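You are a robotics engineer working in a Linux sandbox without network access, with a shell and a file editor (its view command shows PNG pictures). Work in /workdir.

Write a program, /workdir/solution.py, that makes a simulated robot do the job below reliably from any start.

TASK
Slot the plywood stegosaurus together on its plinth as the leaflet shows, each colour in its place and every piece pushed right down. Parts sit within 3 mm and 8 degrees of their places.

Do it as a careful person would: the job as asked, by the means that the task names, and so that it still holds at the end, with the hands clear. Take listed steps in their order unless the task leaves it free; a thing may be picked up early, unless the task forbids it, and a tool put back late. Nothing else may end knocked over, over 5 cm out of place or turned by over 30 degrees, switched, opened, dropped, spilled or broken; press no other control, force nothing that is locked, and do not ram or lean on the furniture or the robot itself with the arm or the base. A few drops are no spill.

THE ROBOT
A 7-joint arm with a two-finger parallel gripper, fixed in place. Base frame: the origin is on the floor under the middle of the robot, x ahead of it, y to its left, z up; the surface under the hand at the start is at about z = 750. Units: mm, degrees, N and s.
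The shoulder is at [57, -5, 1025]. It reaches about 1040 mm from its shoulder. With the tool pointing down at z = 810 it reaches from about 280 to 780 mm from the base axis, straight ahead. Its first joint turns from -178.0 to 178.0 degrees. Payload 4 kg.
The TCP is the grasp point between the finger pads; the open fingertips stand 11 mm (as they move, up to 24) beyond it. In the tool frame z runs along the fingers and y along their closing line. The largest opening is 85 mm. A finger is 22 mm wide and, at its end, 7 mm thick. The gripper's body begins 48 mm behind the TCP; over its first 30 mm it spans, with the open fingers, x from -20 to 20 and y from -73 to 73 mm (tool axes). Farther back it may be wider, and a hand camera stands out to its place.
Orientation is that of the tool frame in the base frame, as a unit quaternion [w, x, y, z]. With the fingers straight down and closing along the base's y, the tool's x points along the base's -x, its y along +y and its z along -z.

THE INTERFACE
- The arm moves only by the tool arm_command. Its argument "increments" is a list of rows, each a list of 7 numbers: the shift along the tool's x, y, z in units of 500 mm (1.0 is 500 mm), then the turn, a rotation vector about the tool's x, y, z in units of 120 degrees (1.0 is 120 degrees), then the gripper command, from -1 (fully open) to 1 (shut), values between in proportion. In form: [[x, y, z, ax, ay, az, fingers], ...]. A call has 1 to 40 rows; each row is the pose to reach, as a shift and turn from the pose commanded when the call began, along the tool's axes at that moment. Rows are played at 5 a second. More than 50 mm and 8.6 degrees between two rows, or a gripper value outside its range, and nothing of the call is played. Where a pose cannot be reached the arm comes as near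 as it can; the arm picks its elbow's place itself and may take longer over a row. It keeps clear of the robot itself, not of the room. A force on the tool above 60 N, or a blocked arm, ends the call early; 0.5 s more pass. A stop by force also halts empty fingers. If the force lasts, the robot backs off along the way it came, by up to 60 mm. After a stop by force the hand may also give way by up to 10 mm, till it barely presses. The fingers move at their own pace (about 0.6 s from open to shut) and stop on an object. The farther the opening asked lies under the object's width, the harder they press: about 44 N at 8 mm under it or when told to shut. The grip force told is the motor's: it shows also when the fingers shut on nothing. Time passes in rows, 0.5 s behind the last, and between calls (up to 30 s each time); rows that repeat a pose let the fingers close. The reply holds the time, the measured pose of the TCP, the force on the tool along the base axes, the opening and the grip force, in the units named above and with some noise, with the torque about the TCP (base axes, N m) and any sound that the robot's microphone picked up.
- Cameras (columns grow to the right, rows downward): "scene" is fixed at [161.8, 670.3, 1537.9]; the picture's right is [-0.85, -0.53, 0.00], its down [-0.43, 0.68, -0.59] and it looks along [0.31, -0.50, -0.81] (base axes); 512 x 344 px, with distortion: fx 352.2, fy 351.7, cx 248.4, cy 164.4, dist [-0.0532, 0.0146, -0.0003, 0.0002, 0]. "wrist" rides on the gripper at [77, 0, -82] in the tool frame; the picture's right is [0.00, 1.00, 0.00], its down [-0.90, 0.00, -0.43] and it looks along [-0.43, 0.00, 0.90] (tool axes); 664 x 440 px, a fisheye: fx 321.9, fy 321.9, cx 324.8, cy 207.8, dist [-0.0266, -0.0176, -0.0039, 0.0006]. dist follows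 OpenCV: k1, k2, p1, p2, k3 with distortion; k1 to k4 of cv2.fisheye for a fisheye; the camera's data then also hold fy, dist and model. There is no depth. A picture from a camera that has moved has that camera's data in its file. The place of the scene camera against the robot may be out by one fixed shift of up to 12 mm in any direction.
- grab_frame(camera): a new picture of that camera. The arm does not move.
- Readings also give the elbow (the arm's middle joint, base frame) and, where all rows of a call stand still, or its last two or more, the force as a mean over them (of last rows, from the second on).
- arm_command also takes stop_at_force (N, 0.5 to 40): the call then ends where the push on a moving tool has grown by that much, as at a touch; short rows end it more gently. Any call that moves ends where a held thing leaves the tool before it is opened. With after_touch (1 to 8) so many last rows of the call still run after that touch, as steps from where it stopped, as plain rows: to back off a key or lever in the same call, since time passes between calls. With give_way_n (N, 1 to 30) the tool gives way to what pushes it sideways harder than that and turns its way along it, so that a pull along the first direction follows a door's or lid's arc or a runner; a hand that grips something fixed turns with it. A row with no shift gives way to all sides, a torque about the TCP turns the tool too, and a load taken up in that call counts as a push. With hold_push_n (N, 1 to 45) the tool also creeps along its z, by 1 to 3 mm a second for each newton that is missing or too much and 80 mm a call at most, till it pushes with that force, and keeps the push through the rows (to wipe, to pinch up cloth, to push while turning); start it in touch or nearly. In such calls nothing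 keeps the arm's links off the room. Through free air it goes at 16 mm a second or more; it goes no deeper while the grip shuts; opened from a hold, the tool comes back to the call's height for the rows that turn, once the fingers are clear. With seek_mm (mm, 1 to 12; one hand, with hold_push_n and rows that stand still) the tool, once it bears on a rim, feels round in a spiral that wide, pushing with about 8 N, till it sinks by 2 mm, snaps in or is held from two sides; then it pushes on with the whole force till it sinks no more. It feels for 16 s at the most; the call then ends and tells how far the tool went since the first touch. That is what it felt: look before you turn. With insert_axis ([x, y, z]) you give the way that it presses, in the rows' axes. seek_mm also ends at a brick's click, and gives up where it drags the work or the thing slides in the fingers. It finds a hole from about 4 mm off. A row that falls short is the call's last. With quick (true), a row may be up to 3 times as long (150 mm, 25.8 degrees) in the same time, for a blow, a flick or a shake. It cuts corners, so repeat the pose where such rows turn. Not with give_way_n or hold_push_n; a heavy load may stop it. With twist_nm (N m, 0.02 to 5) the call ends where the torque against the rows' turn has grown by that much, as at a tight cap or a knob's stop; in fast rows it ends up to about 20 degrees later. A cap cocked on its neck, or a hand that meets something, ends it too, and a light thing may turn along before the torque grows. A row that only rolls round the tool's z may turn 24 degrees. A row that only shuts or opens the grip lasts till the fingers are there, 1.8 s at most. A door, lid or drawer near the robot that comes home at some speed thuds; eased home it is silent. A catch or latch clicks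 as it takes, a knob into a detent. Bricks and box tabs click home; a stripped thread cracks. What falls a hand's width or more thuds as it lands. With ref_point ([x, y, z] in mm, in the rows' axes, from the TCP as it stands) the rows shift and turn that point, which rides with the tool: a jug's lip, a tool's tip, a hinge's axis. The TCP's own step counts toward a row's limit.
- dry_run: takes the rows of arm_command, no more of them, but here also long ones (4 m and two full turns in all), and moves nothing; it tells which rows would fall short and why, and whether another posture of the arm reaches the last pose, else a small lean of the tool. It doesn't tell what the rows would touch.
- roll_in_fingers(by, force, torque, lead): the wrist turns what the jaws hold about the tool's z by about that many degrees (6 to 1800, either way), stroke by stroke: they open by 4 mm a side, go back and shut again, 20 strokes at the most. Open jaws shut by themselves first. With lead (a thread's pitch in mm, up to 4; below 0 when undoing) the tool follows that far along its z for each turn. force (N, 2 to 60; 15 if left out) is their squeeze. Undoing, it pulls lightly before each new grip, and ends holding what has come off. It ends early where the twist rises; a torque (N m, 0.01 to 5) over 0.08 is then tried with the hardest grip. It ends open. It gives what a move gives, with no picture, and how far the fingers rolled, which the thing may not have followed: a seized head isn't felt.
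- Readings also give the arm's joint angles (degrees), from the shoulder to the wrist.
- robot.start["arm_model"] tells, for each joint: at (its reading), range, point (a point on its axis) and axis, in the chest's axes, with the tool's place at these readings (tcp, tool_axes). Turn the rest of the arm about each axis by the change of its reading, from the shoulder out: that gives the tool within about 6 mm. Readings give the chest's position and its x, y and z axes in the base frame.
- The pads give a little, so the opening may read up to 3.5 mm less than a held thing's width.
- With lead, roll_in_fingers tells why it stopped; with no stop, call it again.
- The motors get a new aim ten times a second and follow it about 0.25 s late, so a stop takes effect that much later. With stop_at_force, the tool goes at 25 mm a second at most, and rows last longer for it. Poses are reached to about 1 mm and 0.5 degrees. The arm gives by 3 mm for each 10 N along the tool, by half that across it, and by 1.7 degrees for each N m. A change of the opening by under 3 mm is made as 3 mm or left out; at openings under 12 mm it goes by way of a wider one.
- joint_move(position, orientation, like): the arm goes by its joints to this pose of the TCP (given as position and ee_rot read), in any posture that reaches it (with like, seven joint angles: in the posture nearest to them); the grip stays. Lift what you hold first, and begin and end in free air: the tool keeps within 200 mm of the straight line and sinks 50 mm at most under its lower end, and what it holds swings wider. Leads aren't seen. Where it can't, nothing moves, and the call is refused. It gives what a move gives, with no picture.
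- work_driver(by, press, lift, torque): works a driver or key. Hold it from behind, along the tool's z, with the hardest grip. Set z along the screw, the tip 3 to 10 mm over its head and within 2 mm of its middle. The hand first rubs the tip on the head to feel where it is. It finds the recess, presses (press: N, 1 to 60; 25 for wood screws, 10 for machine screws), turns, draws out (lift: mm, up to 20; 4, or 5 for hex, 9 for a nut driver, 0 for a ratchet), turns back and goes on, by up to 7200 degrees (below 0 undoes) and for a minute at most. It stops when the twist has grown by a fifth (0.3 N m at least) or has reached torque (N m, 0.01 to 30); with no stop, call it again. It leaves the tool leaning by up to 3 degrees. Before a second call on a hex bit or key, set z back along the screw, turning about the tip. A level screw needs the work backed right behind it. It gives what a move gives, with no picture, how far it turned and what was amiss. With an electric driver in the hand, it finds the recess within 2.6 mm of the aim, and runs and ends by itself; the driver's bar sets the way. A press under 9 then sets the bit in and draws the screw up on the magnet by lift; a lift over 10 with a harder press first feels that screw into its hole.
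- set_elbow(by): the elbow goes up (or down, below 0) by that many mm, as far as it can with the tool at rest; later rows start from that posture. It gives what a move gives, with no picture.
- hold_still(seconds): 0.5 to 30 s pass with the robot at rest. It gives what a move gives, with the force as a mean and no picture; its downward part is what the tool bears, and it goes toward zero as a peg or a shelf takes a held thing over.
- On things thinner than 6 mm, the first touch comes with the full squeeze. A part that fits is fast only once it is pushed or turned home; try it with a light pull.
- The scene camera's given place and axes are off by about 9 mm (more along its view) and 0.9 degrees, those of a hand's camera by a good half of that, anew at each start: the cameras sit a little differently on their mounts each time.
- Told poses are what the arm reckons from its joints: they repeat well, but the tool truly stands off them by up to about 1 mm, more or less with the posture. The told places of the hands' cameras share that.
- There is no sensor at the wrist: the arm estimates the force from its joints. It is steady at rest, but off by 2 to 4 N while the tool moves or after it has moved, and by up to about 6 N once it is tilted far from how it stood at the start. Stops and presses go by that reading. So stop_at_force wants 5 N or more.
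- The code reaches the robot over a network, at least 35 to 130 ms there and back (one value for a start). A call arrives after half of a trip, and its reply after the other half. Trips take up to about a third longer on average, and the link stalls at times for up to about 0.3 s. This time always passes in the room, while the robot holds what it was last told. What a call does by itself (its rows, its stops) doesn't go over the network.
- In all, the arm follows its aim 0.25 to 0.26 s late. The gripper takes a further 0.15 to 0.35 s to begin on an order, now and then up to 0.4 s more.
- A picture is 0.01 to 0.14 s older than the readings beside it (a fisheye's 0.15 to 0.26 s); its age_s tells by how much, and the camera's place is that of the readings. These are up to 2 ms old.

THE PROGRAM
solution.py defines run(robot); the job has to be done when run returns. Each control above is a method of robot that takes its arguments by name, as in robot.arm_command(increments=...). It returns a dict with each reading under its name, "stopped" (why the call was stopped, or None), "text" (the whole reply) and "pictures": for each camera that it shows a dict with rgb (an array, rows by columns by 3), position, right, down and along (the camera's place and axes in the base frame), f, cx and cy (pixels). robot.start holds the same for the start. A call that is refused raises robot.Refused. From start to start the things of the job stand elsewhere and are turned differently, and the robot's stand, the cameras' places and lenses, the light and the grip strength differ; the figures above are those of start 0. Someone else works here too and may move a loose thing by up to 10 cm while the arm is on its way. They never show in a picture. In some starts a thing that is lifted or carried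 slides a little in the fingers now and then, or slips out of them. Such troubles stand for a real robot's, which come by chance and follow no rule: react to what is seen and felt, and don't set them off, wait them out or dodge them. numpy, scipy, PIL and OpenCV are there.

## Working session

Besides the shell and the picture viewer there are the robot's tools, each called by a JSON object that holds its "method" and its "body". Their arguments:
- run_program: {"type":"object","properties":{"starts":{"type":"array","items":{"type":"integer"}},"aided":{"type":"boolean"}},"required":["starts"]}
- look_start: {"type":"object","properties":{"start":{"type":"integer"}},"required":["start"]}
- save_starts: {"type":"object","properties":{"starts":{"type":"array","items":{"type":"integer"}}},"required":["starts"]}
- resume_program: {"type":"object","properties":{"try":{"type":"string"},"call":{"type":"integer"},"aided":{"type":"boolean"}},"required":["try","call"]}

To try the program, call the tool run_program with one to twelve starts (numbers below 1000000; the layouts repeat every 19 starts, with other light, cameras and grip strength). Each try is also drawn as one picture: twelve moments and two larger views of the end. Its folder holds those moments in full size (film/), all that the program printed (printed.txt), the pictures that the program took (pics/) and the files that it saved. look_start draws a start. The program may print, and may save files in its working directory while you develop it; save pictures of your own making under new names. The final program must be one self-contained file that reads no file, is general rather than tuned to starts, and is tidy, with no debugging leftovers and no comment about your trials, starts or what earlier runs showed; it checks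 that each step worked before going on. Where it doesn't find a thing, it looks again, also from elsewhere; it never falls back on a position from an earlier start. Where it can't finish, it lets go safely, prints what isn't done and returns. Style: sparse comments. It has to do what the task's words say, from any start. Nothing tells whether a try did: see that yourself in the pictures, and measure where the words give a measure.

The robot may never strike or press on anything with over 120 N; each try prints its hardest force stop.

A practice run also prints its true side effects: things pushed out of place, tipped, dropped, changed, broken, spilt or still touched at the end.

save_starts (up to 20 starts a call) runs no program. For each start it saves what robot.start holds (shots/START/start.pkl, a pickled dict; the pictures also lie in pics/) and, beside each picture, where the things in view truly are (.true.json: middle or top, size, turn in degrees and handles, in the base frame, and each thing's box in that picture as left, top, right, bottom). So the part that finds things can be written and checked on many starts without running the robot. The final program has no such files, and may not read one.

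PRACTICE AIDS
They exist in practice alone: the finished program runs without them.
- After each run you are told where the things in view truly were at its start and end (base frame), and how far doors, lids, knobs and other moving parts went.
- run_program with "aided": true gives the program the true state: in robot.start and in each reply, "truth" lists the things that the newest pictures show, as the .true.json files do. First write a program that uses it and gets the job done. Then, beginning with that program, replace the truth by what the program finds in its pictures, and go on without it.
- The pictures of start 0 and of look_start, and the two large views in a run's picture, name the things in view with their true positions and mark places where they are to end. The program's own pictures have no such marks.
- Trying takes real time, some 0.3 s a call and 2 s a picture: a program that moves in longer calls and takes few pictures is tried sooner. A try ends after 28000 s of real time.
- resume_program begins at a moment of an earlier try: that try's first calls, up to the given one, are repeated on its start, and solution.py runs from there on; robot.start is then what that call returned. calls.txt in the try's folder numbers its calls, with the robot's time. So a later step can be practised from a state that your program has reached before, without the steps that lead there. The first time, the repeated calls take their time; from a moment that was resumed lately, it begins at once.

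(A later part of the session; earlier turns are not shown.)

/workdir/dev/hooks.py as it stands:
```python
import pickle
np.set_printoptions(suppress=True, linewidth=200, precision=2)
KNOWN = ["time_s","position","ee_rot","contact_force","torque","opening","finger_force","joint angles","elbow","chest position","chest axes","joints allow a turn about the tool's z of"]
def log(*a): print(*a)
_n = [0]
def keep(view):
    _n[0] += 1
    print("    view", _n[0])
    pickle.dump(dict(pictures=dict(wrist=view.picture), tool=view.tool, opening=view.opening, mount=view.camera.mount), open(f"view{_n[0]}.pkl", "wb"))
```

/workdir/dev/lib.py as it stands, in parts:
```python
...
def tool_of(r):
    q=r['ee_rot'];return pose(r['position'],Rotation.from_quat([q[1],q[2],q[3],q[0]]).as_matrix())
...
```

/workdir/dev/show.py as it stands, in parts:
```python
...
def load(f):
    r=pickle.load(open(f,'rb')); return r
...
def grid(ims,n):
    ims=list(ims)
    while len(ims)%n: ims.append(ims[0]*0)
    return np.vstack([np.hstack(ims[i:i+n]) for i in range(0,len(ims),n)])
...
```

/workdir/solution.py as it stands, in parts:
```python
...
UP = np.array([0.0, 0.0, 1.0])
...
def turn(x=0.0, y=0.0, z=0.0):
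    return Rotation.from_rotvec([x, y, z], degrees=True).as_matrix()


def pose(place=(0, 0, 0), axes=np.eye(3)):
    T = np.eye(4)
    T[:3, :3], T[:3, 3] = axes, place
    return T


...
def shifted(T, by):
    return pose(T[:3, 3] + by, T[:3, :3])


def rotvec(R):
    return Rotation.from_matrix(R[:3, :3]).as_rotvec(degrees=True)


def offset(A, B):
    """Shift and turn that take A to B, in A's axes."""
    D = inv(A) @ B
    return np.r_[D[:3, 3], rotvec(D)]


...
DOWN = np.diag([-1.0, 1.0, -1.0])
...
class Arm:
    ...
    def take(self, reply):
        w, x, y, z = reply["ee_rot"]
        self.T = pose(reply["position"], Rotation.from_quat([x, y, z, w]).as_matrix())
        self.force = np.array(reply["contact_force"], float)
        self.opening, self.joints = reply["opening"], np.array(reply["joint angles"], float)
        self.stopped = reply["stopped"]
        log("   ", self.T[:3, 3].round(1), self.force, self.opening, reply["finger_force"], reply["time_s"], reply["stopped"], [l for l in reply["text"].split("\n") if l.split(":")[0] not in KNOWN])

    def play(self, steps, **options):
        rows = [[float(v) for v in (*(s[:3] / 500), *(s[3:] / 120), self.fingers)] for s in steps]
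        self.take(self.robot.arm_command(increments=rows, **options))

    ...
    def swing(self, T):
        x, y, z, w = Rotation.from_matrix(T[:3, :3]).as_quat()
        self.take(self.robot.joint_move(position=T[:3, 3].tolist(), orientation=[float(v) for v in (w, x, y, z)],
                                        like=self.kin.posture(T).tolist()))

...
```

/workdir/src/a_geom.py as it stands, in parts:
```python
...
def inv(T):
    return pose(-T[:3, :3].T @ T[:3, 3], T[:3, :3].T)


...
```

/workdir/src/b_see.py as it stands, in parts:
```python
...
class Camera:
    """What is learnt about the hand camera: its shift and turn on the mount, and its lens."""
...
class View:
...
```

```bash
cd /workdir; python -c "
import json,glob,pickle,numpy as np
for s in range(19):
    T={}
    for c in ('scene','wrist'):
        d=json.load(open(f'shots/{s}/pics/000_{c}.true.json'))
        for t in (d if isinstance(d,list) else d['things']): T[t['name']]=t
    p=T['dinosaur plinth']['centre']; h=T.get('dinosaur head'); l=T['dinosaur leaflet']
    st=pickle.load(open(f'shots/{s}/start.pkl','rb'))
    print(s,p[:2],'head',np.round(np.array(h['centre'])-[p[0],p[1],0]),h['yaw'],h['tilt'],'leaf',np.round(np.array(l['centre'])-[p[0],p[1],0]),l['yaw'],'tcp',st['position'],st['ee_rot'],st['chest position'])
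"; cat runs/007_start0/printed.txt | cut -c1-230 | head -120
```

```text
0 [520.0, 245.0] head [-135.  292.  772.] -29.0 0 leaf [282. -46. 883.] -93.0 tcp [503.2, 31.7, 1003.5] [0.0, 0.0, 1.0, 0.0] [0.0, -0.1, 1024.6]
    [ 503.2   31.7 1003.5] [0. 0. 0.] 85.3 0.0 0.0 None []
===== leg
    [489.9 340.2 980.3] [ 0.9  0.3 -0.5] 85.3 0.1 10.4 None []
    [489.9 340.2 980.4] [ 0.2 -0.4 -1. ] 22.0 0.0 12.3 None ['mean force: [0.26, -0.34, -0.98]']
    [480.3 435.  881.5] [ 0.7 -0.5 -0.5] 22.0 0.1 14.1 None []
    view 1
    [480.2 435.  881.6] [ 0.8 -1.3 -1.2] 22.0 0.1 15.0 None []
    [480.1 435.3 882.5] [ 0.5 -1.  -1.5] 22.0 0.0 15.8 None []
    [480.3 434.7 882.8] [ 1.4 -1.2 -1.4] 22.0 0.1 16.6 None []
    [479.7 435.1 881.4] [ 1.8 -2.1 -0.6] 22.0 0.1 17.4 None []
    [479.9 433.9 826.7] [ 1.7 -0.3 -0.1] 22.0 0.0 18.6 None []
    [479.8 436.2 826.8] [ 1.4 -0.7 -0.4] 22.0 0.1 19.4 None []
    [480.4 435.3 827. ] [ 0.8 -1.4 -0.7] 22.0 0.1 20.2 None []
    [479.9 433.6 827.1] [ 1.8 -1.5 -0.4] 22.0 0.1 21.0 None []
    [480.5 435.2 827.1] [ 2.  -1.9  0. ] 22.0 0.0 21.8 None []
    [479.9 435.7 827.3] [ 2.1 -2.   0.2] 6.0 43.4 23.4 None ['mean force: [2.04, -1.94, 0.34]']
    view 2
    [479.5 434.3 886.8] [ 2.9  0.5 -0.4] 6.0 43.2 25.1 None []
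    [500.3 319.5 930.6] [ 0.2  0.4 -0.5] 6.0 43.9 26.7 None []
    [520.6 205.  884.8] [ 1.1 -1.2 -0.5] 6.0 42.9 28.3 None []
    [520.7 205.4 851.4] [ 0.8  0.9 -0.6] 6.0 43.1 29.1 None []
    [519.2 204.7 850.7] [ 1.3  0.9 -0.5] 6.0 42.6 29.9 None []
    [520.4 205.5 852.1] [ 1.1  0.8 -0.2] 6.0 43.6 30.7 None []
    [519.  204.5 850.4] [ 1.4  0.4 -0.2] 6.0 43.1 31.5 None []
    [520.4 205.3 851.8] [ 1.4  0.1 -0.6] 6.0 43.3 32.3 None []
    view 3
insert, nominal z 831.3
    [520.1 205.3 843.7] [ 1.7 -0.1 -1.2] 6.0 42.8 34.2 stopped in row 6: the force on the tool changed by as much as was asked; the commanded pose now lies on the row's line, as far along as the tool got ["stopped in row 6: the fo
    [520.2 205.4 843.8] [ 1.8  0.  -1.3] 6.0 43.6 35.4 None ['mean force: [1.75, -0.06, -1.25]']
left [  0.35  -0.3  -12.5    0.11  -0.11  -0.  ]
    view 4
    [520.4 205.  832.8] [-2.7 -2.2 15.5] 6.0 43.3 37.8 None ['mean force: [-1.73, -1.63, 9.78]']
left [ 0.51  0.01 -1.5   0.11  0.    0.  ]
    [520.2 204.9 832.9] [ 0.1 -0.8  1.3] 6.0 43.0 40.0 None ['mean force: [0.03, -0.79, 2.44]']
left [ 0.31  0.11 -1.6   0.11  0.    0.  ]
    [520.3 205.  831.9] [ 1.1 -1.4 -1.4] 20.0 0.0 41.2 None ['mean force: [0.79, -1.23, -0.77]']
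    [520.1 205.  882.9] [ 0.8 -0.6 -1. ] 20.0 0.0 42.8 None []
    view 5
TRUTH [('leg piece', [521.0, 205.0, 801.0], 0.0, 0, [765.0, 837.0])]
    [519.8 206.2 989.8] [ 1.3 -0.6 -0.6] 20.0 0.1 44.8 None []
===== leg
    [489.7 368.  979.7] [ 1.1 -0.8 -0.8] 20.0 0.1 46.5 None []
    [489.9 367.7 979.7] [ 1.  -0.9 -0.9] 22.8 0.1 48.0 None ['mean force: [1.05, -0.87, -0.86]']
    [481.2 489.6 882.1] [ 0.4 -0.4  0.2] 22.8 0.1 49.9 None []
    view 6
    [479.3 490.  881.6] [ 0.2 -0.4  0.7] 22.8 0.0 50.8 None []
    [480.6 490.7 883.3] [ 0.3 -0.3  0.2] 22.8 0.1 51.6 None []
    [479.8 489.8 880.9] [ 1.  -0.6  0.2] 22.8 0.0 52.4 None []
    [479.9 489.7 882.2] [ 1.2 -0.7 -0.1] 22.8 0.1 53.2 None []
    [479.8 489.6 828.2] [ 2.  -0.7 -0.2] 22.8 0.0 54.2 None []
    [480.6 490.2 825.9] [ 2.  -0.6 -1. ] 22.8 0.0 55.0 None []
    [479.8 489.6 827.1] [ 1.6 -0.6 -1.1] 22.8 0.0 55.8 None []
    [479.7 489.5 827.3] [ 1.6 -0.2 -0.5] 22.8 0.0 56.6 None []
    [480.1 490.8 826.6] [ 1.6 -1.2 -1.5] 22.8 0.1 57.4 None []
    [480.3 490.6 826.8] [ 1.8 -1.9 -1.8] 6.0 43.4 59.0 None ['mean force: [1.69, -1.5, -1.65]']
    view 7
    [479.8 490.  886.8] [ 1.8 -1.1 -0.7] 6.0 43.5 61.0 None []
    [500.1 387.5 930.8] [ 1.5  0.7 -1.2] 6.0 43.1 62.5 None []
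    [520.3 284.8 883.6] [ 1.7 -0.2 -0.5] 6.0 43.1 64.2 None []
    [520.7 286.  851.3] [ 1.7 -0.2 -0.2] 6.0 42.8 65.0 None []
    [520.4 284.7 851. ] [ 0.7 -0.7 -0.2] 6.0 43.4 65.8 None []
    [520.4 284.3 849.8] [ 0.1 -0.8 -0.1] 6.0 43.6 66.5 None []
    [519.5 285.4 851.3] [-0.6 -0.9 -0.1] 6.0 42.9 67.6 None []
    [520.3 284.6 850.3] [-0.3 -1.8  0.1] 6.0 44.3 68.4 None []
    view 8
insert, nominal z 830.8
    [520.7 284.9 832.5] [ 2.3 -1.  -1.4] 6.0 42.9 71.1 stopped in row 10: the force on the tool changed by as much as was asked; the commanded pose now lies on the row's line, as far along as the tool got ["stopped in row 10: the 
    [520.7 285.  832.5] [ 2.3 -1.1 -1.1] 6.0 43.0 72.3 None ['mean force: [2.23, -1.11, -1.09]']
left [ 0.4   0.01 -1.7  -0.23 -0.11 -0.  ]
    view 9
    [521.  285.  832.4] [-2.5 -4.1 13.8] 6.0 43.1 74.6 None ['mean force: [-2.07, -3.84, 13.45]']
left [ 0.7   0.01 -1.6   0.   -0.11 -0.  ]
    [521.  285.1 832.5] [ 1.4 -1.9  1.1] 6.0 43.3 76.8 None ['mean force: [0.88, -2.14, 2.6]']
left [ 0.7  -0.09 -1.7   0.   -0.23 -0.  ]
    [521.1 285.5 831.2] [ 1.7 -0.8 -1.6] 20.0 0.1 78.2 None ['mean force: [1.64, -1.11, -0.8]']
    [520.9 285.  881.6] [ 0.9 -0.2 -0.8] 20.0 0.1 79.8 None []
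    view 10
TRUTH [('leg piece', [521.0, 205.0, 801.0], 0.0, 0, [765.0, 837.0]), ('leg piece', [521.0, 285.0, 801.0], 0.0, 0, [765.0, 837.0])]
    [520.3 284.8 990.4] [-0.3 -0.7 -1.1] 20.0 0.0 81.7 None []
===== body
    [562.3 247.7 980.5] [1.9 0.  0.1] 20.0 0.1 87.3 None []
    [562.2 247.9 979.3] [ 2.2  0.1 -0.1] 22.8 0.1 88.3 None ['mean force: [2.15, 0.06, -0.06]']
    [625.5 249.7 858.1] [ 1.3 -0.4  0.1] 22.8 0.0 89.9 None []
    view 11
    [625.1 250.2 858.6] [1.4 0.7 0.4] 22.8 0.1 90.8 None []
    [625.  250.3 858.4] [ 1.1  0.7 -0.4] 22.8 0.2 91.6 None []
    [624.  249.9 857.4] [ 1.1  0.2 -1.2] 22.8 0.0 92.4 None []
    [625.9 249.8 858.5] [ 0.1  1.3 -1.3] 22.8 0.1 93.2 None []
    [624.6 250.  802.6] [ 0.2  1.  -0.5] 22.8 0.1 94.2 None []
    [624.6 250.  802.5] [-0.2  0.1  0.1] 22.8 0.0 95.0 None []
    [625.7 250.7 803.5] [-0.8  0.6 -0.4] 22.8 0.1 95.8 None []
    [624.8 249.5 802.7] [ 0.6  0.4 -0.3] 22.8 0.0 96.8 None []
    [624.7 250.  803.7] [ 2.   0.4 -0.9] 22.8 0.0 97.6 None []
    [624.7 250.1 803.8] [ 2.1  0.4 -0.9] 6.0 42.0 99.2 None ['mean force: [2.09, 0.36, -0.83]']
    view 12
    [625.5 250.7 863.1] [ 0.9 -0.6 -1. ] 6.0 42.5 100.9 None []
    [572.3 244.4 929. ] [ 2.   0.2 -1.5] 6.0 42.0 102.1 None []
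    [520.  240.1 920.4] [ 1.3  0.3 -0.7] 6.0 42.5 103.1 None []
    [520.3 240.  886.3] [ 0.3  0.6 -0.1] 6.0 42.4 103.9 None []
    [520.  239.8 885.9] [0.5 0.4 0. ] 6.0 41.7 104.7 None []
    [519.8 240.7 884.9] [ 0.9 -0.5  0.2] 6.0 42.3 105.5 None []
    [520.5 239.9 886.2] [ 0.7  0.2 -0.6] 6.0 42.6 106.3 None []
    [520.  241.  886.3] [ 0.8 -0.1 -0.6] 6.0 42.8 107.1 None []
    view 13
insert, nominal z 851.8
    [519.7 239.4 853.9] [1.8 0.6 0.1] 6.0 42.1 110.6 stopped in row 14: the force on the tool changed by as much as was asked; the commanded pose now lies on the row's line, as far along as the tool got ["stopped in row 14: the fo
    [519.8 239.4 853.9] [ 1.7  0.6 -0.2] 6.0 42.2 111.8 None ['mean force: [1.73, 0.6, -0.14]']
left [-0.7  -0.19 -2.1   0.16 -0.    0.16]
    view 14
    [520.5 240.9 853.8] [ 0.6 -0.6 13.1] 6.0 42.8 114.1 None ['mean force: [-0.3, -0.47, 13.18]']
left [ 0.8   0.51 -2.   -0.16  0.    0.  ]
    [519.6 239.4 853.8] [1.3 1.2 0.4] 6.0 42.3 116.3 None ['mean force: [2.21, 0.91, 2.44]']
left [-0.7  -0.39 -2.    0.16 -0.    0.16]
    [519.6 239.4 853.8] [1.5 1.  0. ] 20.0 0.1 117.7 None ['mean force: [1.42, 1.08, 0.13]']
    [520.2 239.5 904.6] [ 1.  -1.9 -0.7] 20.0 0.1 119.3 None []
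    view 15
TRUTH [('leg piece', [520.0, 205.0, 801.0], 0.0, 0, [765.0, 837.0]), ('leg piece', [520.0, 285.0, 801.0], 0.0, 0, [765.0, 837.0]), ('dinosaur body', [520.0, 232.0, 835.0], -90.0, 0, [809.0, 861.0])]
    [519.5 239.5 989.8] [ 1.7 -0.4 -0.6] 20.0 0.1 120.8 None []
===== yellow
    [489.7 122.6 980. ] [ 2.2  0.6 -1.4] 20.0 0.1 125.5 None []Traceback (most recent call last):
  File "<string>", line 8, in <module>
    p=T['dinosaur plinth']['centre']; h=T.get('dinosaur head'); l=T['dinosaur leaflet']
                                                                  ~^^^^^^^^^^^^^^^^^^^^
KeyError: 'dinosaur leaflet'
```

View /workdir/runs/007_start0/film.png

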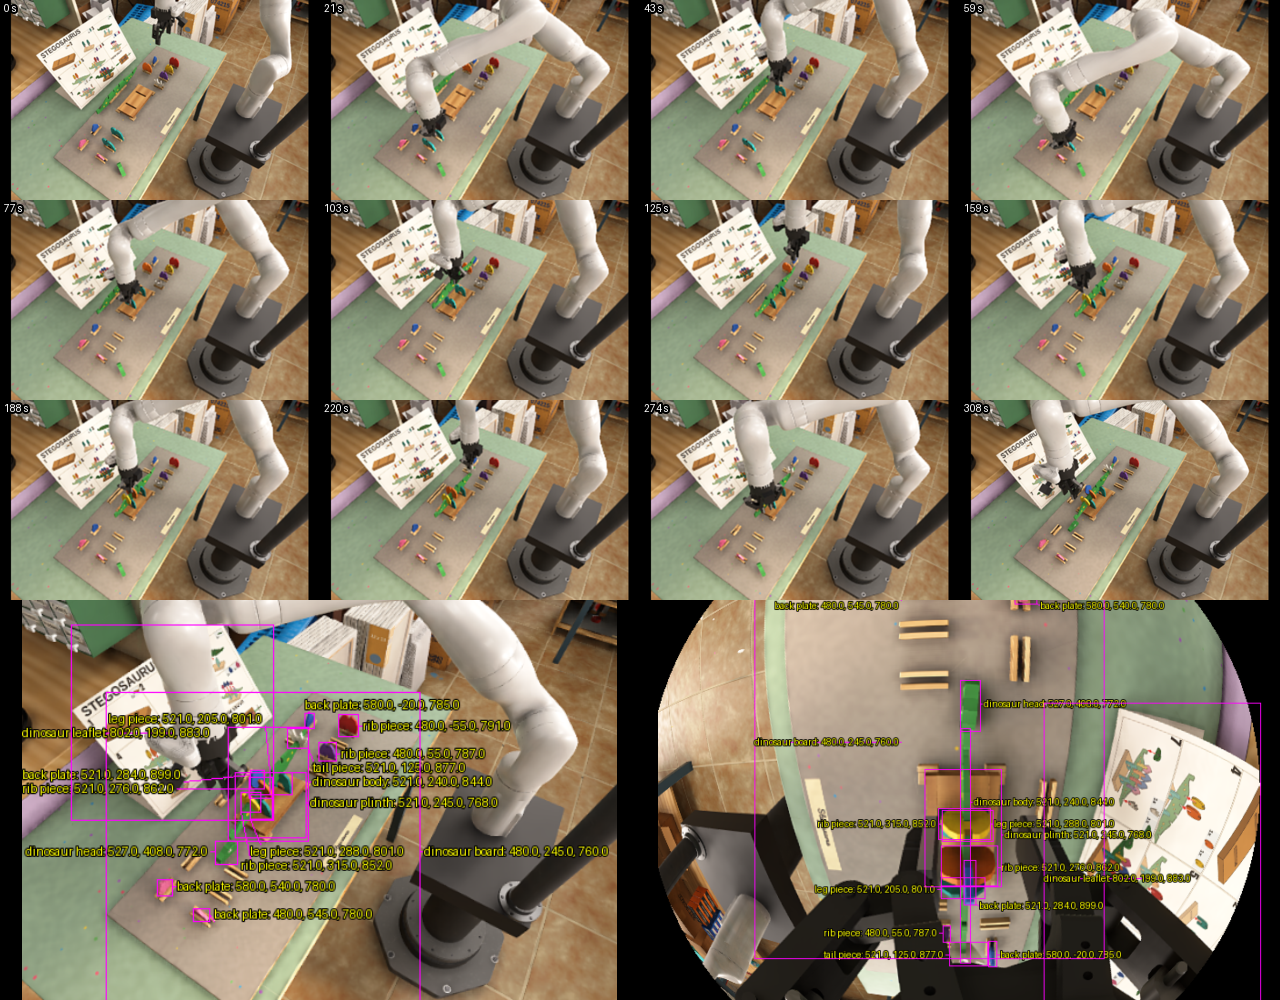

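```bash
cd /workdir; python -c "
import json,glob,pickle,numpy as np
np.set_printoptions(suppress=True,linewidth=200)
for s in range(19):
    T={}
    for c in ('scene','wrist'):
        d=json.load(open(f'shots/{s}/pics/000_{c}.true.json'))
        for t in (d if isinstance(d,list) else d['things']): T[t['name']]=t
    p=T['dinosaur plinth']['centre']; h=T.get('dinosaur head'); l=T.get('dinosaur leaflet')
    st=pickle.load(open(f'shots/{s}/start.pkl','rb'))
    print(s,p[:2],'head',h and (np.round(np.array(h['centre'])-[p[0],p[1],0]),h['yaw'],h['tilt']),'leaf',l and (np.round(np.array(l['centre'])-[p[0],p[1],0]),l['yaw']),'tcp',st['position'],st['chest position'], np.round(st['pictures']['scene']['position']))
print(st['arm_model'])
print(st['text'])
"; ls runs/007_start0/film; cat runs/007_start0/calls.txt | head -20
```

```text
0 [520.0, 245.0] head (array([-135.,  292.,  772.]), -29.0, 0) leaf (array([282., -46., 883.]), -93.0) tcp [503.2, 31.7, 1003.5] [0.0, -0.1, 1024.6] [ 162.  670. 1538.]
1 [620.0, 195.0] head (array([ 79.,  93., 772.]), 96.0, 0) leaf None tcp [484.5, 237.7, 1087.3] [0.1, -0.0, 1024.7] [ 223. -379. 1366.]
00_0s.png
01_21s.png
02_43s.png
03_59s.png
04_77s.png
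05_103s.png
06_125s.png
07_159s.png
08_188s.png
09_220s.png
10_274s.png
11_308s.png
1 10.4 s joint_move
2 12.3 s arm_command
3 14.1 s arm_command
4 14.2 s grab_frame
5 15.0 s arm_command
6 15.8 s arm_command
7 16.6 s arm_command
8 17.4 s arm_command
9 18.6 s arm_command
10 19.4 s arm_command
11 20.2 s arm_command
12 21.0 s arm_command
13 21.8 s arm_command
14 23.4 s arm_command
15 23.4 s grab_frame
16 25.1 s arm_command
17 26.7 s arm_command
18 28.3 s arm_command
19 29.1 s arm_command
20 29.9 s arm_commandTraceback (most recent call last):
  File "<string>", line 9, in <module>
    p=T['dinosaur plinth']['centre']; h=T.get('dinosaur head'); l=T.get('dinosaur leaflet')
      ~^^^^^^^^^^^^^^^^^^^
KeyError: 'dinosaur plinth'
```

```bash
cd /workdir; python -c "
import json,glob,pickle,numpy as np
np.set_printoptions(suppress=True,linewidth=200)
L={}
for s in range(19):
    T={}
    for c in ('scene','wrist'):
        d=json.load(open(f'shots/{s}/pics/000_{c}.true.json'))
        for t in (d if isinstance(d,list) else d['things']): T[t['name']]=t
    p=np.array(T['dinosaur board']['centre'])+[40,0,0]; h=T.get('dinosaur head'); l=T.get('dinosaur leaflet')
    st=pickle.load(open(f'shots/{s}/start.pkl','rb'))
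    L[s]=dict(p=p[:2].tolist(),head=h,leaf=l)
    print(s,p[:2],'head',h and (np.round(np.array(h['centre'])-[p[0],p[1],0]),h['yaw'],h['tilt']),'leaf',l and (np.round(np.array(l['centre'])-[p[0],p[1],0]),l['yaw']),'tcp',st['position'], np.round(st['pictures']['scene']['position']))
json.dump(L,open('dev/layouts.json','w'))
print(st['arm_model'])
print(st['text'])
"
```

```text
0 [520. 245.] head (array([-135.,  292.,  772.]), -29.0, 0) leaf (array([282., -46., 883.]), -93.0) tcp [503.2, 31.7, 1003.5] [ 162.  670. 1538.]
1 [620. 195.] head (array([ 79.,  93., 772.]), 96.0, 0) leaf None tcp [484.5, 237.7, 1087.3] [ 223. -379. 1366.]Traceback (most recent call last):
  File "<string>", line 10, in <module>
    p=np.array(T['dinosaur board']['centre'])+[40,0,0]; h=T.get('dinosaur head'); l=T.get('dinosaur leaflet')
               ~^^^^^^^^^^^^^^^^^^
KeyError: 'dinosaur board'
```

```bash
cd /workdir; python -c "
from dev.lib import *
import cv2
ims=[cv2.imread(f) for f in sorted(glob.glob('runs/007_start0/film/*.png'))]
print(ims[0].shape)
cv2.imwrite('v/a.png',grid([up(i,1) for i in [ims[1],ims[5],ims[9],ims[11]]],2))
"
```

```text
(400, 640, 3)
```

```bash
cd /workdir; python -c "
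import json,glob,pickle,numpy as np
np.set_printoptions(suppress=True,linewidth=200)
L={}
for s in range(19):
    T={};A=[]
    for c in ('scene','wrist'):
        d=json.load(open(f'shots/{s}/pics/000_{c}.true.json'))
        for t in (d if isinstance(d,list) else d['things']): T[t['name']]=t
    if 'dinosaur board' in T: p=np.array(T['dinosaur board']['centre'])+[40,0,0]
    elif 'dinosaur plinth' in T: p=np.array(T['dinosaur plinth']['centre'])
    elif 'dinosaur body' in T: p=np.array(T['dinosaur body']['centre'])-[105,-3,0]
    elif 'tail piece' in T: p=np.array(T['tail piece']['centre'])-[-45,-135,0]
    else: print(s,T); continue
    h=T.get('dinosaur head'); l=T.get('dinosaur leaflet')
    st=pickle.load(open(f'shots/{s}/start.pkl','rb'))
    L[s]=dict(p=p[:2].tolist(),head=h,leaf=l)
    print(s,p[:2],'head',h and (np.round(np.array(h['centre'])-[p[0],p[1],0]),h['yaw'],h['tilt']),'leaf',l and (np.round(np.array(l['centre'])-[p[0],p[1],0]),l['yaw']),'tcp',st['position'], np.round(st['pictures']['scene']['position']),len(T))
json.dump(L,open('dev/layouts.json','w'))
print(st['arm_model'])
print(st['text'])
"
```

```text
0 [520. 245.] head (array([-135.,  292.,  772.]), -29.0, 0) leaf (array([282., -46., 883.]), -93.0) tcp [503.2, 31.7, 1003.5] [ 162.  670. 1538.] 9
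1 [620. 195.] head (array([ 79.,  93., 772.]), 96.0, 0) leaf None tcp [484.5, 237.7, 1087.3] [ 223. -379. 1366.] 8
2 [620. 195.] head (array([-132.,  250.,  772.]), -66.0, 0) leaf None tcp [283.6, 361.8, 1080.9] [ 189. -306. 1463.] 6
3 [520. 245.] head (array([-117.,  263.,  772.]), 17.0, 0) leaf (array([266., -26., 883.]), -94.0) tcp [450.9, 152.3, 1091.7] [   4.  937. 1721.] 9
4 [570. 245.] head (array([157., -50., 757.]), 71.0, 90) leaf (array([304.,  25., 883.]), -89.0) tcp [483.3, 248.5, 1052.8] [ -63.  951. 1614.] 9
5 [570. 245.] head (array([-127., -142.,  772.]), -77.0, 0) leaf None tcp [231.0, 370.0, 1065.7] [ 175. -167. 1548.] 6
6 [570. 295.] head (array([-94., -69., 772.]), 96.0, 0) leaf None tcp [324.7, 292.3, 1026.1] [ 302.  734. 1565.] 8
7 [570. 295.] head (array([-86., -74., 772.]), 72.0, 0) leaf None tcp [457.6, -46.3, 1035.5] [  83. 1185. 1515.] 8
8 [570. 245.] head (array([-123.,  163.,  772.]), -124.0, 0) leaf None tcp [390.2, 242.7, 1109.0] [  97. -443. 1755.] 8
9 [570. 245.] head (array([-95., -94., 772.]), 85.0, 0) leaf (array([279.,  12., 883.]), -98.0) tcp [494.4, 144.4, 1050.1] [ 467.  930. 1322.] 9
10 [570. 245.] head (array([-129.,   58.,  772.]), -16.0, 0) leaf (array([287.,   0., 883.]), -89.0) tcp [504.0, 63.1, 1012.0] [ 294.  782. 1472.] 9
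11 [620. 145.] head (array([-47., 163., 772.]), 176.0, 0) leaf None tcp [439.0, -320.6, 1047.0] [   8. 1030. 2097.] 6
12 [570. 345.] head (array([-144.,   69.,  772.]), 39.0, 0) leaf None tcp [368.7, 274.8, 1010.8] [ 394. -112. 1573.] 8
13 [570. 145.] head (array([ 22., 165., 772.]), -179.0, 0) leaf (array([278., -17., 883.]), -81.0) tcp [476.0, 121.5, 1061.1] [-101.  812. 1660.] 9
14 [570. 145.] head (array([-110.,  -65.,  772.]), -85.0, 0) leaf None tcp [452.9, -300.3, 1042.3] [-188. 1130. 1914.] 6
15 [620. 245.] head (array([-128.,  168.,  772.]), 7.0, 0) leaf (array([250.,  26., 883.]), -91.0) tcp [475.8, 262.1, 1035.0] [ 288. -288. 1458.] 9
16 [620. 145.] head (array([-128.,   84.,  772.]), -114.0, 0) leaf (array([294., -42., 883.]), -90.0) tcp [541.9, 39.6, 1012.2] [ -47.  757. 1672.] 9
17 [620. 195.] head (array([ 33., 119., 772.]), -19.0, 0) leaf None tcp [301.0, 347.7, 1068.3] [ 254. -276. 1515.] 7
18 [570. 145.] head (array([-123.,  -80.,  772.]), -107.0, 0) leaf (array([279.,  62., 883.]), -83.0) tcp [480.8, 175.2, 1053.9] [  77.  652. 1384.] 9
{'at': [-1.02, 24.32, -36.48, 79.08, 14.37, 81.06, 144.67], 'range': [[-175.0, 175.0], [-126.0, 126.0], [-175.0, 175.0], [2.0, 145.0], [-175.0, 175.0], [-117.0, 117.0], [-175.0, 175.0]], 'point': [[60.0, 0.0, -128.4], [59.9, -5.4, 0.0], [146.4, -13.3, 191.7], [229.7, -9.6, 385.0], [394.6, 114.3, 354.8], [480.1, 174.7, 338.6], [480.5, 175.1, 171.2]], 'axis': [[0.0, 0.0, 1.0], [0.0177, 0.9998, 0.0], [-0.4117, 0.0073, -0.9113], [-0.5275, 0.8135, 0.2448], [-0.8077, -0.5696, 0.1524], [-0.5764, 0.8172, -0.0005], [-0.0028, -0.0014, 1.0]], 'slides': [False, False, False, False, False, False, False], 'tcp': [480.9, 175.3, 29.1], 'tool_axes': [[-1.0, 0.0023, -0.0028], [0.0023, 1.0, 0.0014], [0.0028, 0.0014, -1.0]]}
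time_s: 0.0
position: [480.8, 175.2, 1053.9]
ee_rot: [0.002, 0.001, 1.0, 0.001]
contact_force: [0.0, 0.0, 0.0]
torque: [0.0, 0.0, 0.0]
opening: 85.1
finger_force: 0.0
joint angles: [-1.0, 24.3, -36.5, 79.1, 14.4, 81.1, 144.7]
elbow: [229.9, -10.2, 1410.0]
chest position: [0.1, 0.0, 1024.7]
chest axes: [[1.0, -0.0002, 0.0], [0.0002, 1.0, 0.0], [0.0, 0.0, 1.0]]
```

View /workdir/v/a.png

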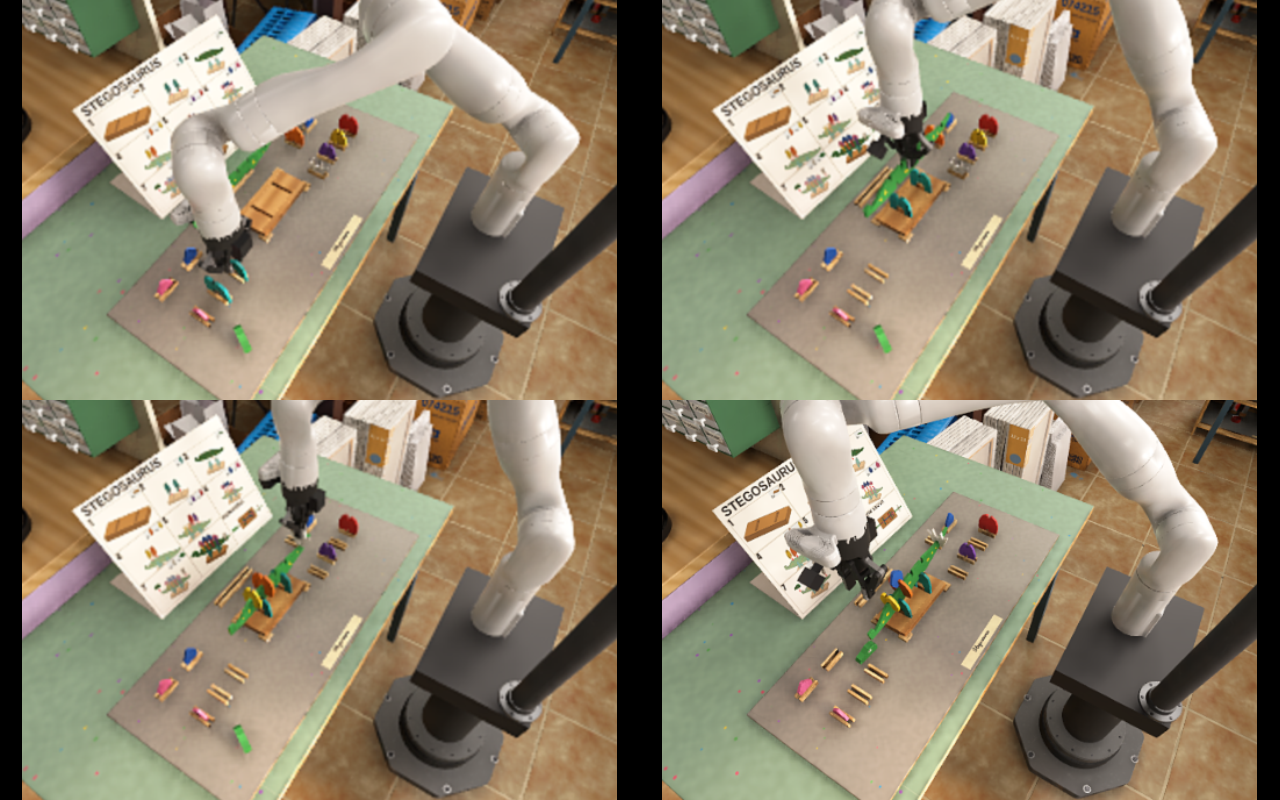

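```bash
cd /workdir; cat > dev/x_sysid.py <<'EOF'
def run(robot):
    global log
    log = lambda *a: None
    arm = Arm(robot)
    T0 = pose((520, 245, 900), turn(z=180) @ DOWN)
    arm.swing(shifted(T0, UP * 80))
    aim = [shifted(T0, UP * 80)]
    def err(): return np.r_[arm.T[:3, 3] - aim[0][:3, 3], rotvec(arm.T[:3, :3] @ aim[0][:3, :3].T)]
    def move(T, shares):
        d = offset(aim[0], T); arm.play([d * s for s in shares]); aim[0] = T
    print("swing", err())
    rng = np.random.default_rng(0)
    move(T0, np.linspace(.2, 1, 5)); print(err())
    print("A: plain moves then holds")
    for i in range(6):
        move(shifted(T0, rng.uniform(-25, 25, 3)), [.3, .7, 1]); out = [err()[:3]]
        for s in (0.5, 0.5, 1, 3):
            arm.take(robot.hold_still(seconds=s)); out.append(err()[:3])
        for s in (1, 4):
            arm.play([np.zeros(6)] * s); out.append(err()[:3])
        print(*[o.round(1) for o in out])
    print("B: eased moves")
    for i in range(8):
        move(shifted(T0, rng.uniform(-25, 25, 3)), [.3, .6, .8, .9, .95, .975, .99, 1]); print(err())
    print("C: with rest rows")
    for i in range(8):
        move(shifted(T0, rng.uniform(-25, 25, 3)), [.3, .7, 1, 1, 1, 1, 1, 1]); print(err())
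    print("D: descent in 2 mm steps")
    move(shifted(T0, UP * 20), [.3, .7, 1])
    for i in range(15):
        move(shifted(aim[0], -UP * 2), [1]); print(err())
    print("E: descent in 0.5 mm steps")
    for i in range(15):
        move(shifted(aim[0], -UP * .5), [1]); print(err())
    print("F: y in 0.3 mm steps")
    for i in range(16):
        move(shifted(aim[0], [0, .3 if i < 8 else -.3, 0]), [1]); print(err())
    print("G: x in 0.3 mm steps")
    for i in range(16):
        move(shifted(aim[0], [.3 if i < 8 else -.3, 0, 0]), [1]); print(err())
    print("H: zero rows")
    for i in range(10):
        move(aim[0], [1]); print(err(), arm.joints)
EOF
cat src/*.py dev/hooks.py dev/x_sysid.py > solution.py
```

```text
(no output)
```

{"method": "run_program", "body": {"starts": [0], "aided": true}}

```text
start 0: the program ran to its end; ended at 171 s after 133 calls; force stops 0; side effects: none; picture: runs/008_start0/film.png
truly, at the start (base frame, mm): leg piece middle [480.0, 435.0, 795.0], turned 0.0 degrees; leg piece middle [480.0, 490.0, 795.0], turned 0.0 degrees; dinosaur body middle [625.0, 242.0, 785.0], turned -90.0 degrees; rib piece middle [480.0, 0.0, 787.0], turned 0.0 degrees; rib piece middle [580.0, 55.0, 791.0], turned 0.0 degrees; rib piece middle [480.0, -55.0, 791.0], turned 0.0 degrees; rib piece middle [480.0, 55.0, 787.0], turned 0.0 degrees; back plate middle [480.0, 545.0, 780.0], turned 0.0 degrees; back plate middle [580.0, 460.0, 785.0], turned -90.0 degrees; back plate middle [580.0, -20.0, 785.0], turned -90.0 degrees; back plate middle [580.0, 540.0, 780.0], turned -90.0 degrees; dinosaur head middle [385.0, 537.0, 772.0], turned -29.0 degrees; tail piece middle [475.0, 110.0, 786.0], turned 0.0 degrees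; dinosaur plinth middle [520.0, 245.0, 768.0], turned -90.0 degrees; dinosaur board middle [480.0, 245.0, 760.0], turned -90.0 degrees; dinosaur leaflet middle [802.0, 199.0, 883.0], turned -93.0 degrees
truly, at the end (base frame, mm): leg piece middle [480.0, 435.0, 795.0], turned 0.0 degrees; leg piece middle [480.0, 490.0, 795.0], turned 0.0 degrees; dinosaur body middle [625.0, 242.0, 785.0], turned -90.0 degrees; rib piece middle [480.0, 0.0, 787.0], turned 0.0 degrees; rib piece middle [580.0, 55.0, 791.0], turned 0.0 degrees; rib piece middle [480.0, -55.0, 791.0], turned 0.0 degrees; rib piece middle [480.0, 55.0, 787.0], turned 0.0 degrees; back plate middle [480.0, 545.0, 780.0], turned 0.0 degrees; back plate middle [580.0, 460.0, 785.0], turned -90.0 degrees; back plate middle [580.0, -20.0, 785.0], turned -90.0 degrees; back plate middle [580.0, 540.0, 780.0], turned -90.0 degrees; dinosaur head middle [385.0, 537.0, 772.0], turned -29.0 degrees; tail piece middle [475.0, 110.0, 786.0], turned 0.0 degrees; dinosaur plinth middle [520.0, 245.0, 768.0], turned -90.0 degrees; dinosaur board middle [480.0, 245.0, 760.0], turned -90.0 degrees; dinosaur leaflet middle [802.0, 199.0, 883.0], turned -93.0 degrees
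.7  -0.1   0.11 -0.    0.  ]
[ 0.1   0.7   0.4   0.11 -0.    0.  ]
[ 0.    0.5   0.    0.11 -0.    0.  ]
[ 0.1   0.5   0.6   0.11 -0.    0.  ]
[-0.1   0.6  -0.2   0.11 -0.    0.  ]
[-0.1   0.6   0.4   0.11 -0.    0.  ]
[ 0.    0.7   0.1   0.11 -0.    0.  ]
[ 0.    0.7   0.7   0.11 -0.    0.  ]
[ 0.    0.7  -0.1   0.11 -0.    0.  ]
[ 0.    0.8   0.5   0.11 -0.    0.  ]
[ 0.    0.8   0.2   0.11 -0.    0.  ]
F: y in 0.3 mm steps
[ 0.    0.6   0.3   0.11 -0.    0.  ]
[ 0.    0.3   0.3   0.11 -0.    0.  ]
[ 0.   -0.    0.3   0.11 -0.    0.  ]
[ 0.   -0.3   0.3   0.11 -0.    0.  ]
[-0.5   0.1   0.1   0.11 -0.    0.  ]
[ 0.3   0.6   0.    0.11 -0.    0.  ]
[ 0.4   0.3   0.    0.11 -0.    0.  ]
[ 0.4  -0.    0.1   0.11 -0.    0.  ]
[ 0.4   0.3   0.    0.11 -0.    0.  ]
[ 0.4   0.6   0.    0.11 -0.    0.  ]
[ 0.4   0.9   0.    0.11 -0.    0.  ]
[-0.5   0.5   0.4   0.11 -0.    0.  ]
[ 0.   -0.2   0.4   0.11 -0.    0.  ]
[-0.1   0.2   0.3   0.11 -0.    0.  ]
[-0.1   0.5   0.4   0.11 -0.    0.  ]
[-0.1   0.8   0.4   0.11 -0.    0.  ]
G: x in 0.3 mm steps
[ 0.4  -0.4   0.3   0.11 -0.    0.  ]
[ 0.   -0.3   0.2   0.11 -0.    0.  ]
[-0.3  -0.3   0.3   0.11 -0.    0.  ]
[ 0.    0.5   0.2   0.11 -0.    0.  ]
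[-0.3   0.6   0.2   0.11 -0.    0.  ]
[-0.6   0.6   0.3   0.11 -0.    0.  ]
[-0.1  -0.4   0.2   0.11 -0.    0.  ]
[ 0.4   0.1   0.2   0.11 -0.    0.  ]
[ 0.7   0.1   0.2   0.11 -0.    0.  ]
[ 0.2  -0.3   0.4   0.11 -0.    0.  ]
[ 0.5  -0.3   0.3   0.11 -0.    0.  ]
[ 0.1   0.6   0.2   0.11 -0.    0.  ]
[ 0.5   0.6   0.3   0.11 -0.    0.  ]
[ 0.    0.1   0.5   0.11 -0.    0.  ]
[ 0.3   0.1   0.4   0.11 -0.    0.  ]
[ 0.5   0.    0.3   0.11 -0.    0.  ]
H: zero rows
[ 0.6   0.    0.4   0.11 -0.    0.  ] [ 27.2  37.4  -1.1  84.8   0.7  57.8 -28.4]
[ 0.6   0.    0.4   0.11 -0.    0.  ] [ 27.2  37.4  -1.1  84.8   0.7  57.8 -28.4]
[ 0.5   0.1   0.4   0.11 -0.    0.  ] [ 27.2  37.4  -1.1  84.8   0.7  57.8 -28.4]
[ 0.6   0.    0.4   0.11 -0.    0.  ] [ 27.2  37.4  -1.1  84.8   0.7  57.8 -28.4]
[ 0.6   0.    0.4   0.11 -0.    0.  ] [ 27.2  37.4  -1.1  84.8   0.7  57.8 -28.4]
[ 0.5   0.1   0.4   0.11 -0.    0.  ] [ 27.2  37.4  -1.1  84.8   0.7  57.8 -28.4]
[ 0.5   0.1   0.4   0.11 -0.    0.  ] [ 27.2  37.4  -1.1  84.8   0.7  57.8 -28.4]
[ 0.6   0.    0.4   0.11 -0.    0.  ] [ 27.2  37.4  -1.1  84.8   0.7  57.8 -28.4]
[ 0.6   0.    0.4   0.11 -0.    0.  ] [ 27.2  37.4  -1.1  84.8   0.7  57.8 -28.4]
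[ 0.5   0.1   0.4   0.11 -0.    0.  ] [ 27.2  37.4  -1.1  84.8   0.7  57.8 -28.4]
```

```bash
cd /workdir; head -60 runs/008_start0/printed.txt
```

```text
swing [0.   0.2  0.3  0.23 0.11 0.11]
[-0.2   0.   -0.2   0.23  0.23  0.11]
A: plain moves then holds
[ 0.1  0.  -0.1] [ 0.1  0.  -0. ] [ 0.1  0.  -0.1] [ 0.1  0.  -0.1] [ 0.1  0.  -0.1] [ 0.1  0.  -0.1] [ 0.1  0.  -0.1]
[-0.3 -0.1 -0.3] [-0.   0.4 -0.3] [-0.   0.4 -0.2] [-0.   0.4 -0.2] [-0.   0.4 -0.2] [-0.   0.4 -0.3] [-0.   0.4 -0.3]
[ 0.5 -0.6 -0.5] [ 0.1 -0.2  0.3] [ 0.1 -0.2  0.2] [ 0.1 -0.2  0.2] [ 0.1 -0.2  0.2] [ 0.1 -0.2  0.2] [ 0.1 -0.2  0.2]
[-0.2 -0.1 -0.6] [-0.3  0.1  0.1] [-0.4  0.1 -0. ] [-0.4  0.1 -0. ] [-0.4  0.1 -0. ] [-0.4  0.1 -0. ] [-0.4  0.1 -0. ]
[-0.6 -0.4 -0.3] [-0.4 -0.2 -0.5] [-0.4 -0.2 -0.4] [-0.4 -0.2 -0.5] [-0.4 -0.2 -0.5] [-0.4 -0.2 -0.5] [-0.4 -0.2 -0.5]
[0.  0.  0.2] [-0.1  0.1  0.2] [-0.1  0.1  0.2] [-0.1  0.1  0.2] [-0.1  0.1  0.2] [-0.1  0.1  0.2] [-0.1  0.   0.2]
B: eased moves
[-0.19  0.87 -0.52  0.11 -0.    0.  ]
[-0.51 -0.33  0.04  0.11 -0.    0.  ]
[-0.47 -0.38 -0.66  0.11 -0.    0.  ]
[ 0.36 -0.08 -0.12  0.11 -0.    0.  ]
[ 0.18  0.55 -0.25  0.11 -0.    0.  ]
[-0.47  0.53 -0.31  0.11 -0.    0.  ]
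[ 0.21  0.03  0.4   0.11 -0.    0.  ]
[-0.09  0.22 -0.29  0.11 -0.    0.  ]
C: with rest rows
[-0.52  0.2   0.12  0.11 -0.    0.  ]
[ 0.29  0.14  0.04  0.11 -0.    0.  ]
[-0.5   0.27 -0.05  0.11 -0.    0.  ]
[-0.07 -0.32  0.37  0.11 -0.    0.  ]
[-0.41 -0.01 -0.12  0.11 -0.    0.  ]
[-0.02 -0.33  0.3   0.11 -0.    0.  ]
[-0.13  0.47 -0.24  0.11 -0.    0.  ]
[-0.72  0.07  0.1   0.11 -0.    0.  ]
D: descent in 2 mm steps
[ 0.1   0.3   0.3   0.11 -0.    0.  ]
[ 0.2   0.4  -0.3   0.11 -0.    0.  ]
[ 0.1   0.5  -0.3   0.11 -0.    0.  ]
[ 0.    0.5   0.    0.11 -0.    0.  ]
[ 0.1   0.7   0.4   0.11 -0.    0.  ]
[ 0.2   0.6   0.3   0.11 -0.    0.  ]
[ 0.2   0.4   0.2   0.11 -0.    0.  ]
[ 0.3   0.6   0.    0.11 -0.    0.  ]
[-0.7   0.   -0.2   0.11 -0.    0.  ]
[ 0.3   0.7  -0.3   0.11 -0.    0.  ]
[ 0.1   0.6  -0.3   0.11 -0.    0.  ]
[ 0.    0.5  -0.5   0.11 -0.    0.  ]
[ 0.3   0.8   0.3   0.11 -0.    0.  ]
[ 0.2   0.7   0.5   0.11 -0.    0.  ]
[ 0.1   0.8   0.5   0.11 -0.    0.  ]
E: descent in 0.5 mm steps
[ 0.1   0.6  -0.1   0.11 -0.    0.  ]
[ 0.1   0.7   0.4   0.11 -0.    0.  ]
[-0.2   0.6   0.1   0.11 -0.    0.  ]
[-0.2   0.6   0.6   0.11 -0.    0.  ]
[ 0.1   0.7  -0.1   0.11 -0.    0.  ]
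[ 0.1   0.7   0.4   0.11 -0.    0.  ]
[ 0.    0.5   0.    0.11 -0.    0.  ]
[ 0.1   0.5   0.6   0.11 -0.    0.  ]
[-0.1   0.6  -0.2   0.11 -0.    0.  ]
[-0.1   0.6   0.4   0.11 -0.    0.  ]
[ 0.    0.7   0.1   0.11 -0.    0.  ]
[ 0.    0.7   0.7   0.11 -0.    0.  ]
[ 0.    0.7  -0.1   0.11 -0.    0.  ]
[ 0.    0.8   0.5   0.11 -0.    0.  ]
[ 0.    0.8   0.2   0.11 -0.    0.  ]
F: y in 0.3 mm steps
```

```bash
cd /workdir; python -c "
from dev.lib import *
ims=[]
for s in range(19):
    st=load(f'shots/{s}/start.pkl'); p=st['pictures']['wrist']
    v=View(p,Camera()); M=inv(tool_of(st))@v.told
    if s<6: print(p['position'],p['right'],p['down'],p['f'],p['cx'],p['cy'],offset(np.eye(4),M))
    ims.append(up(np.ascontiguousarray(p['rgb'][...,::-1]),0.5))
cv2.imwrite('v/a.png',grid(ims,4))
"
```

```text
[ 426.3   32.1 1083.7] [0. 1. 0.] [ 0.9  -0.    0.43] 321.9 324.8 207.8 [ 76.9    0.4  -80.2  -20.08 -20.02  88.4 ]
[ 407.1  237.6 1167.3] [ 0.  1. -0.] [ 0.9  -0.    0.43] 321.9 324.8 207.8 [ 77.4   -0.1  -80.   -19.98 -20.02  88.41]
[ 206.8  362.  1161.6] [ 0.  1. -0.] [ 0.9  -0.    0.43] 321.9 324.8 207.8 [ 76.8    0.21 -80.7  -19.91 -20.15  88.4 ]
[ 373.2  152.5 1171.9] [-0.  1.  0.] [ 0.9  -0.    0.43] 321.9 324.8 207.8 [ 77.54   0.36 -80.35 -19.88 -19.95  88.37]
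[ 406.4  248.5 1133.1] [0. 1. 0.] [ 0.9  -0.    0.43] 321.9 324.8 207.8 [ 76.9   -0.15 -80.3  -20.03 -19.96  88.39]
[ 154.2  369.9 1146.3] [-0.  1.  0.] [0.9  0.   0.43] 321.9 324.8 207.8 [ 76.8    0.06 -80.6  -20.01 -20.06  88.3 ]
```

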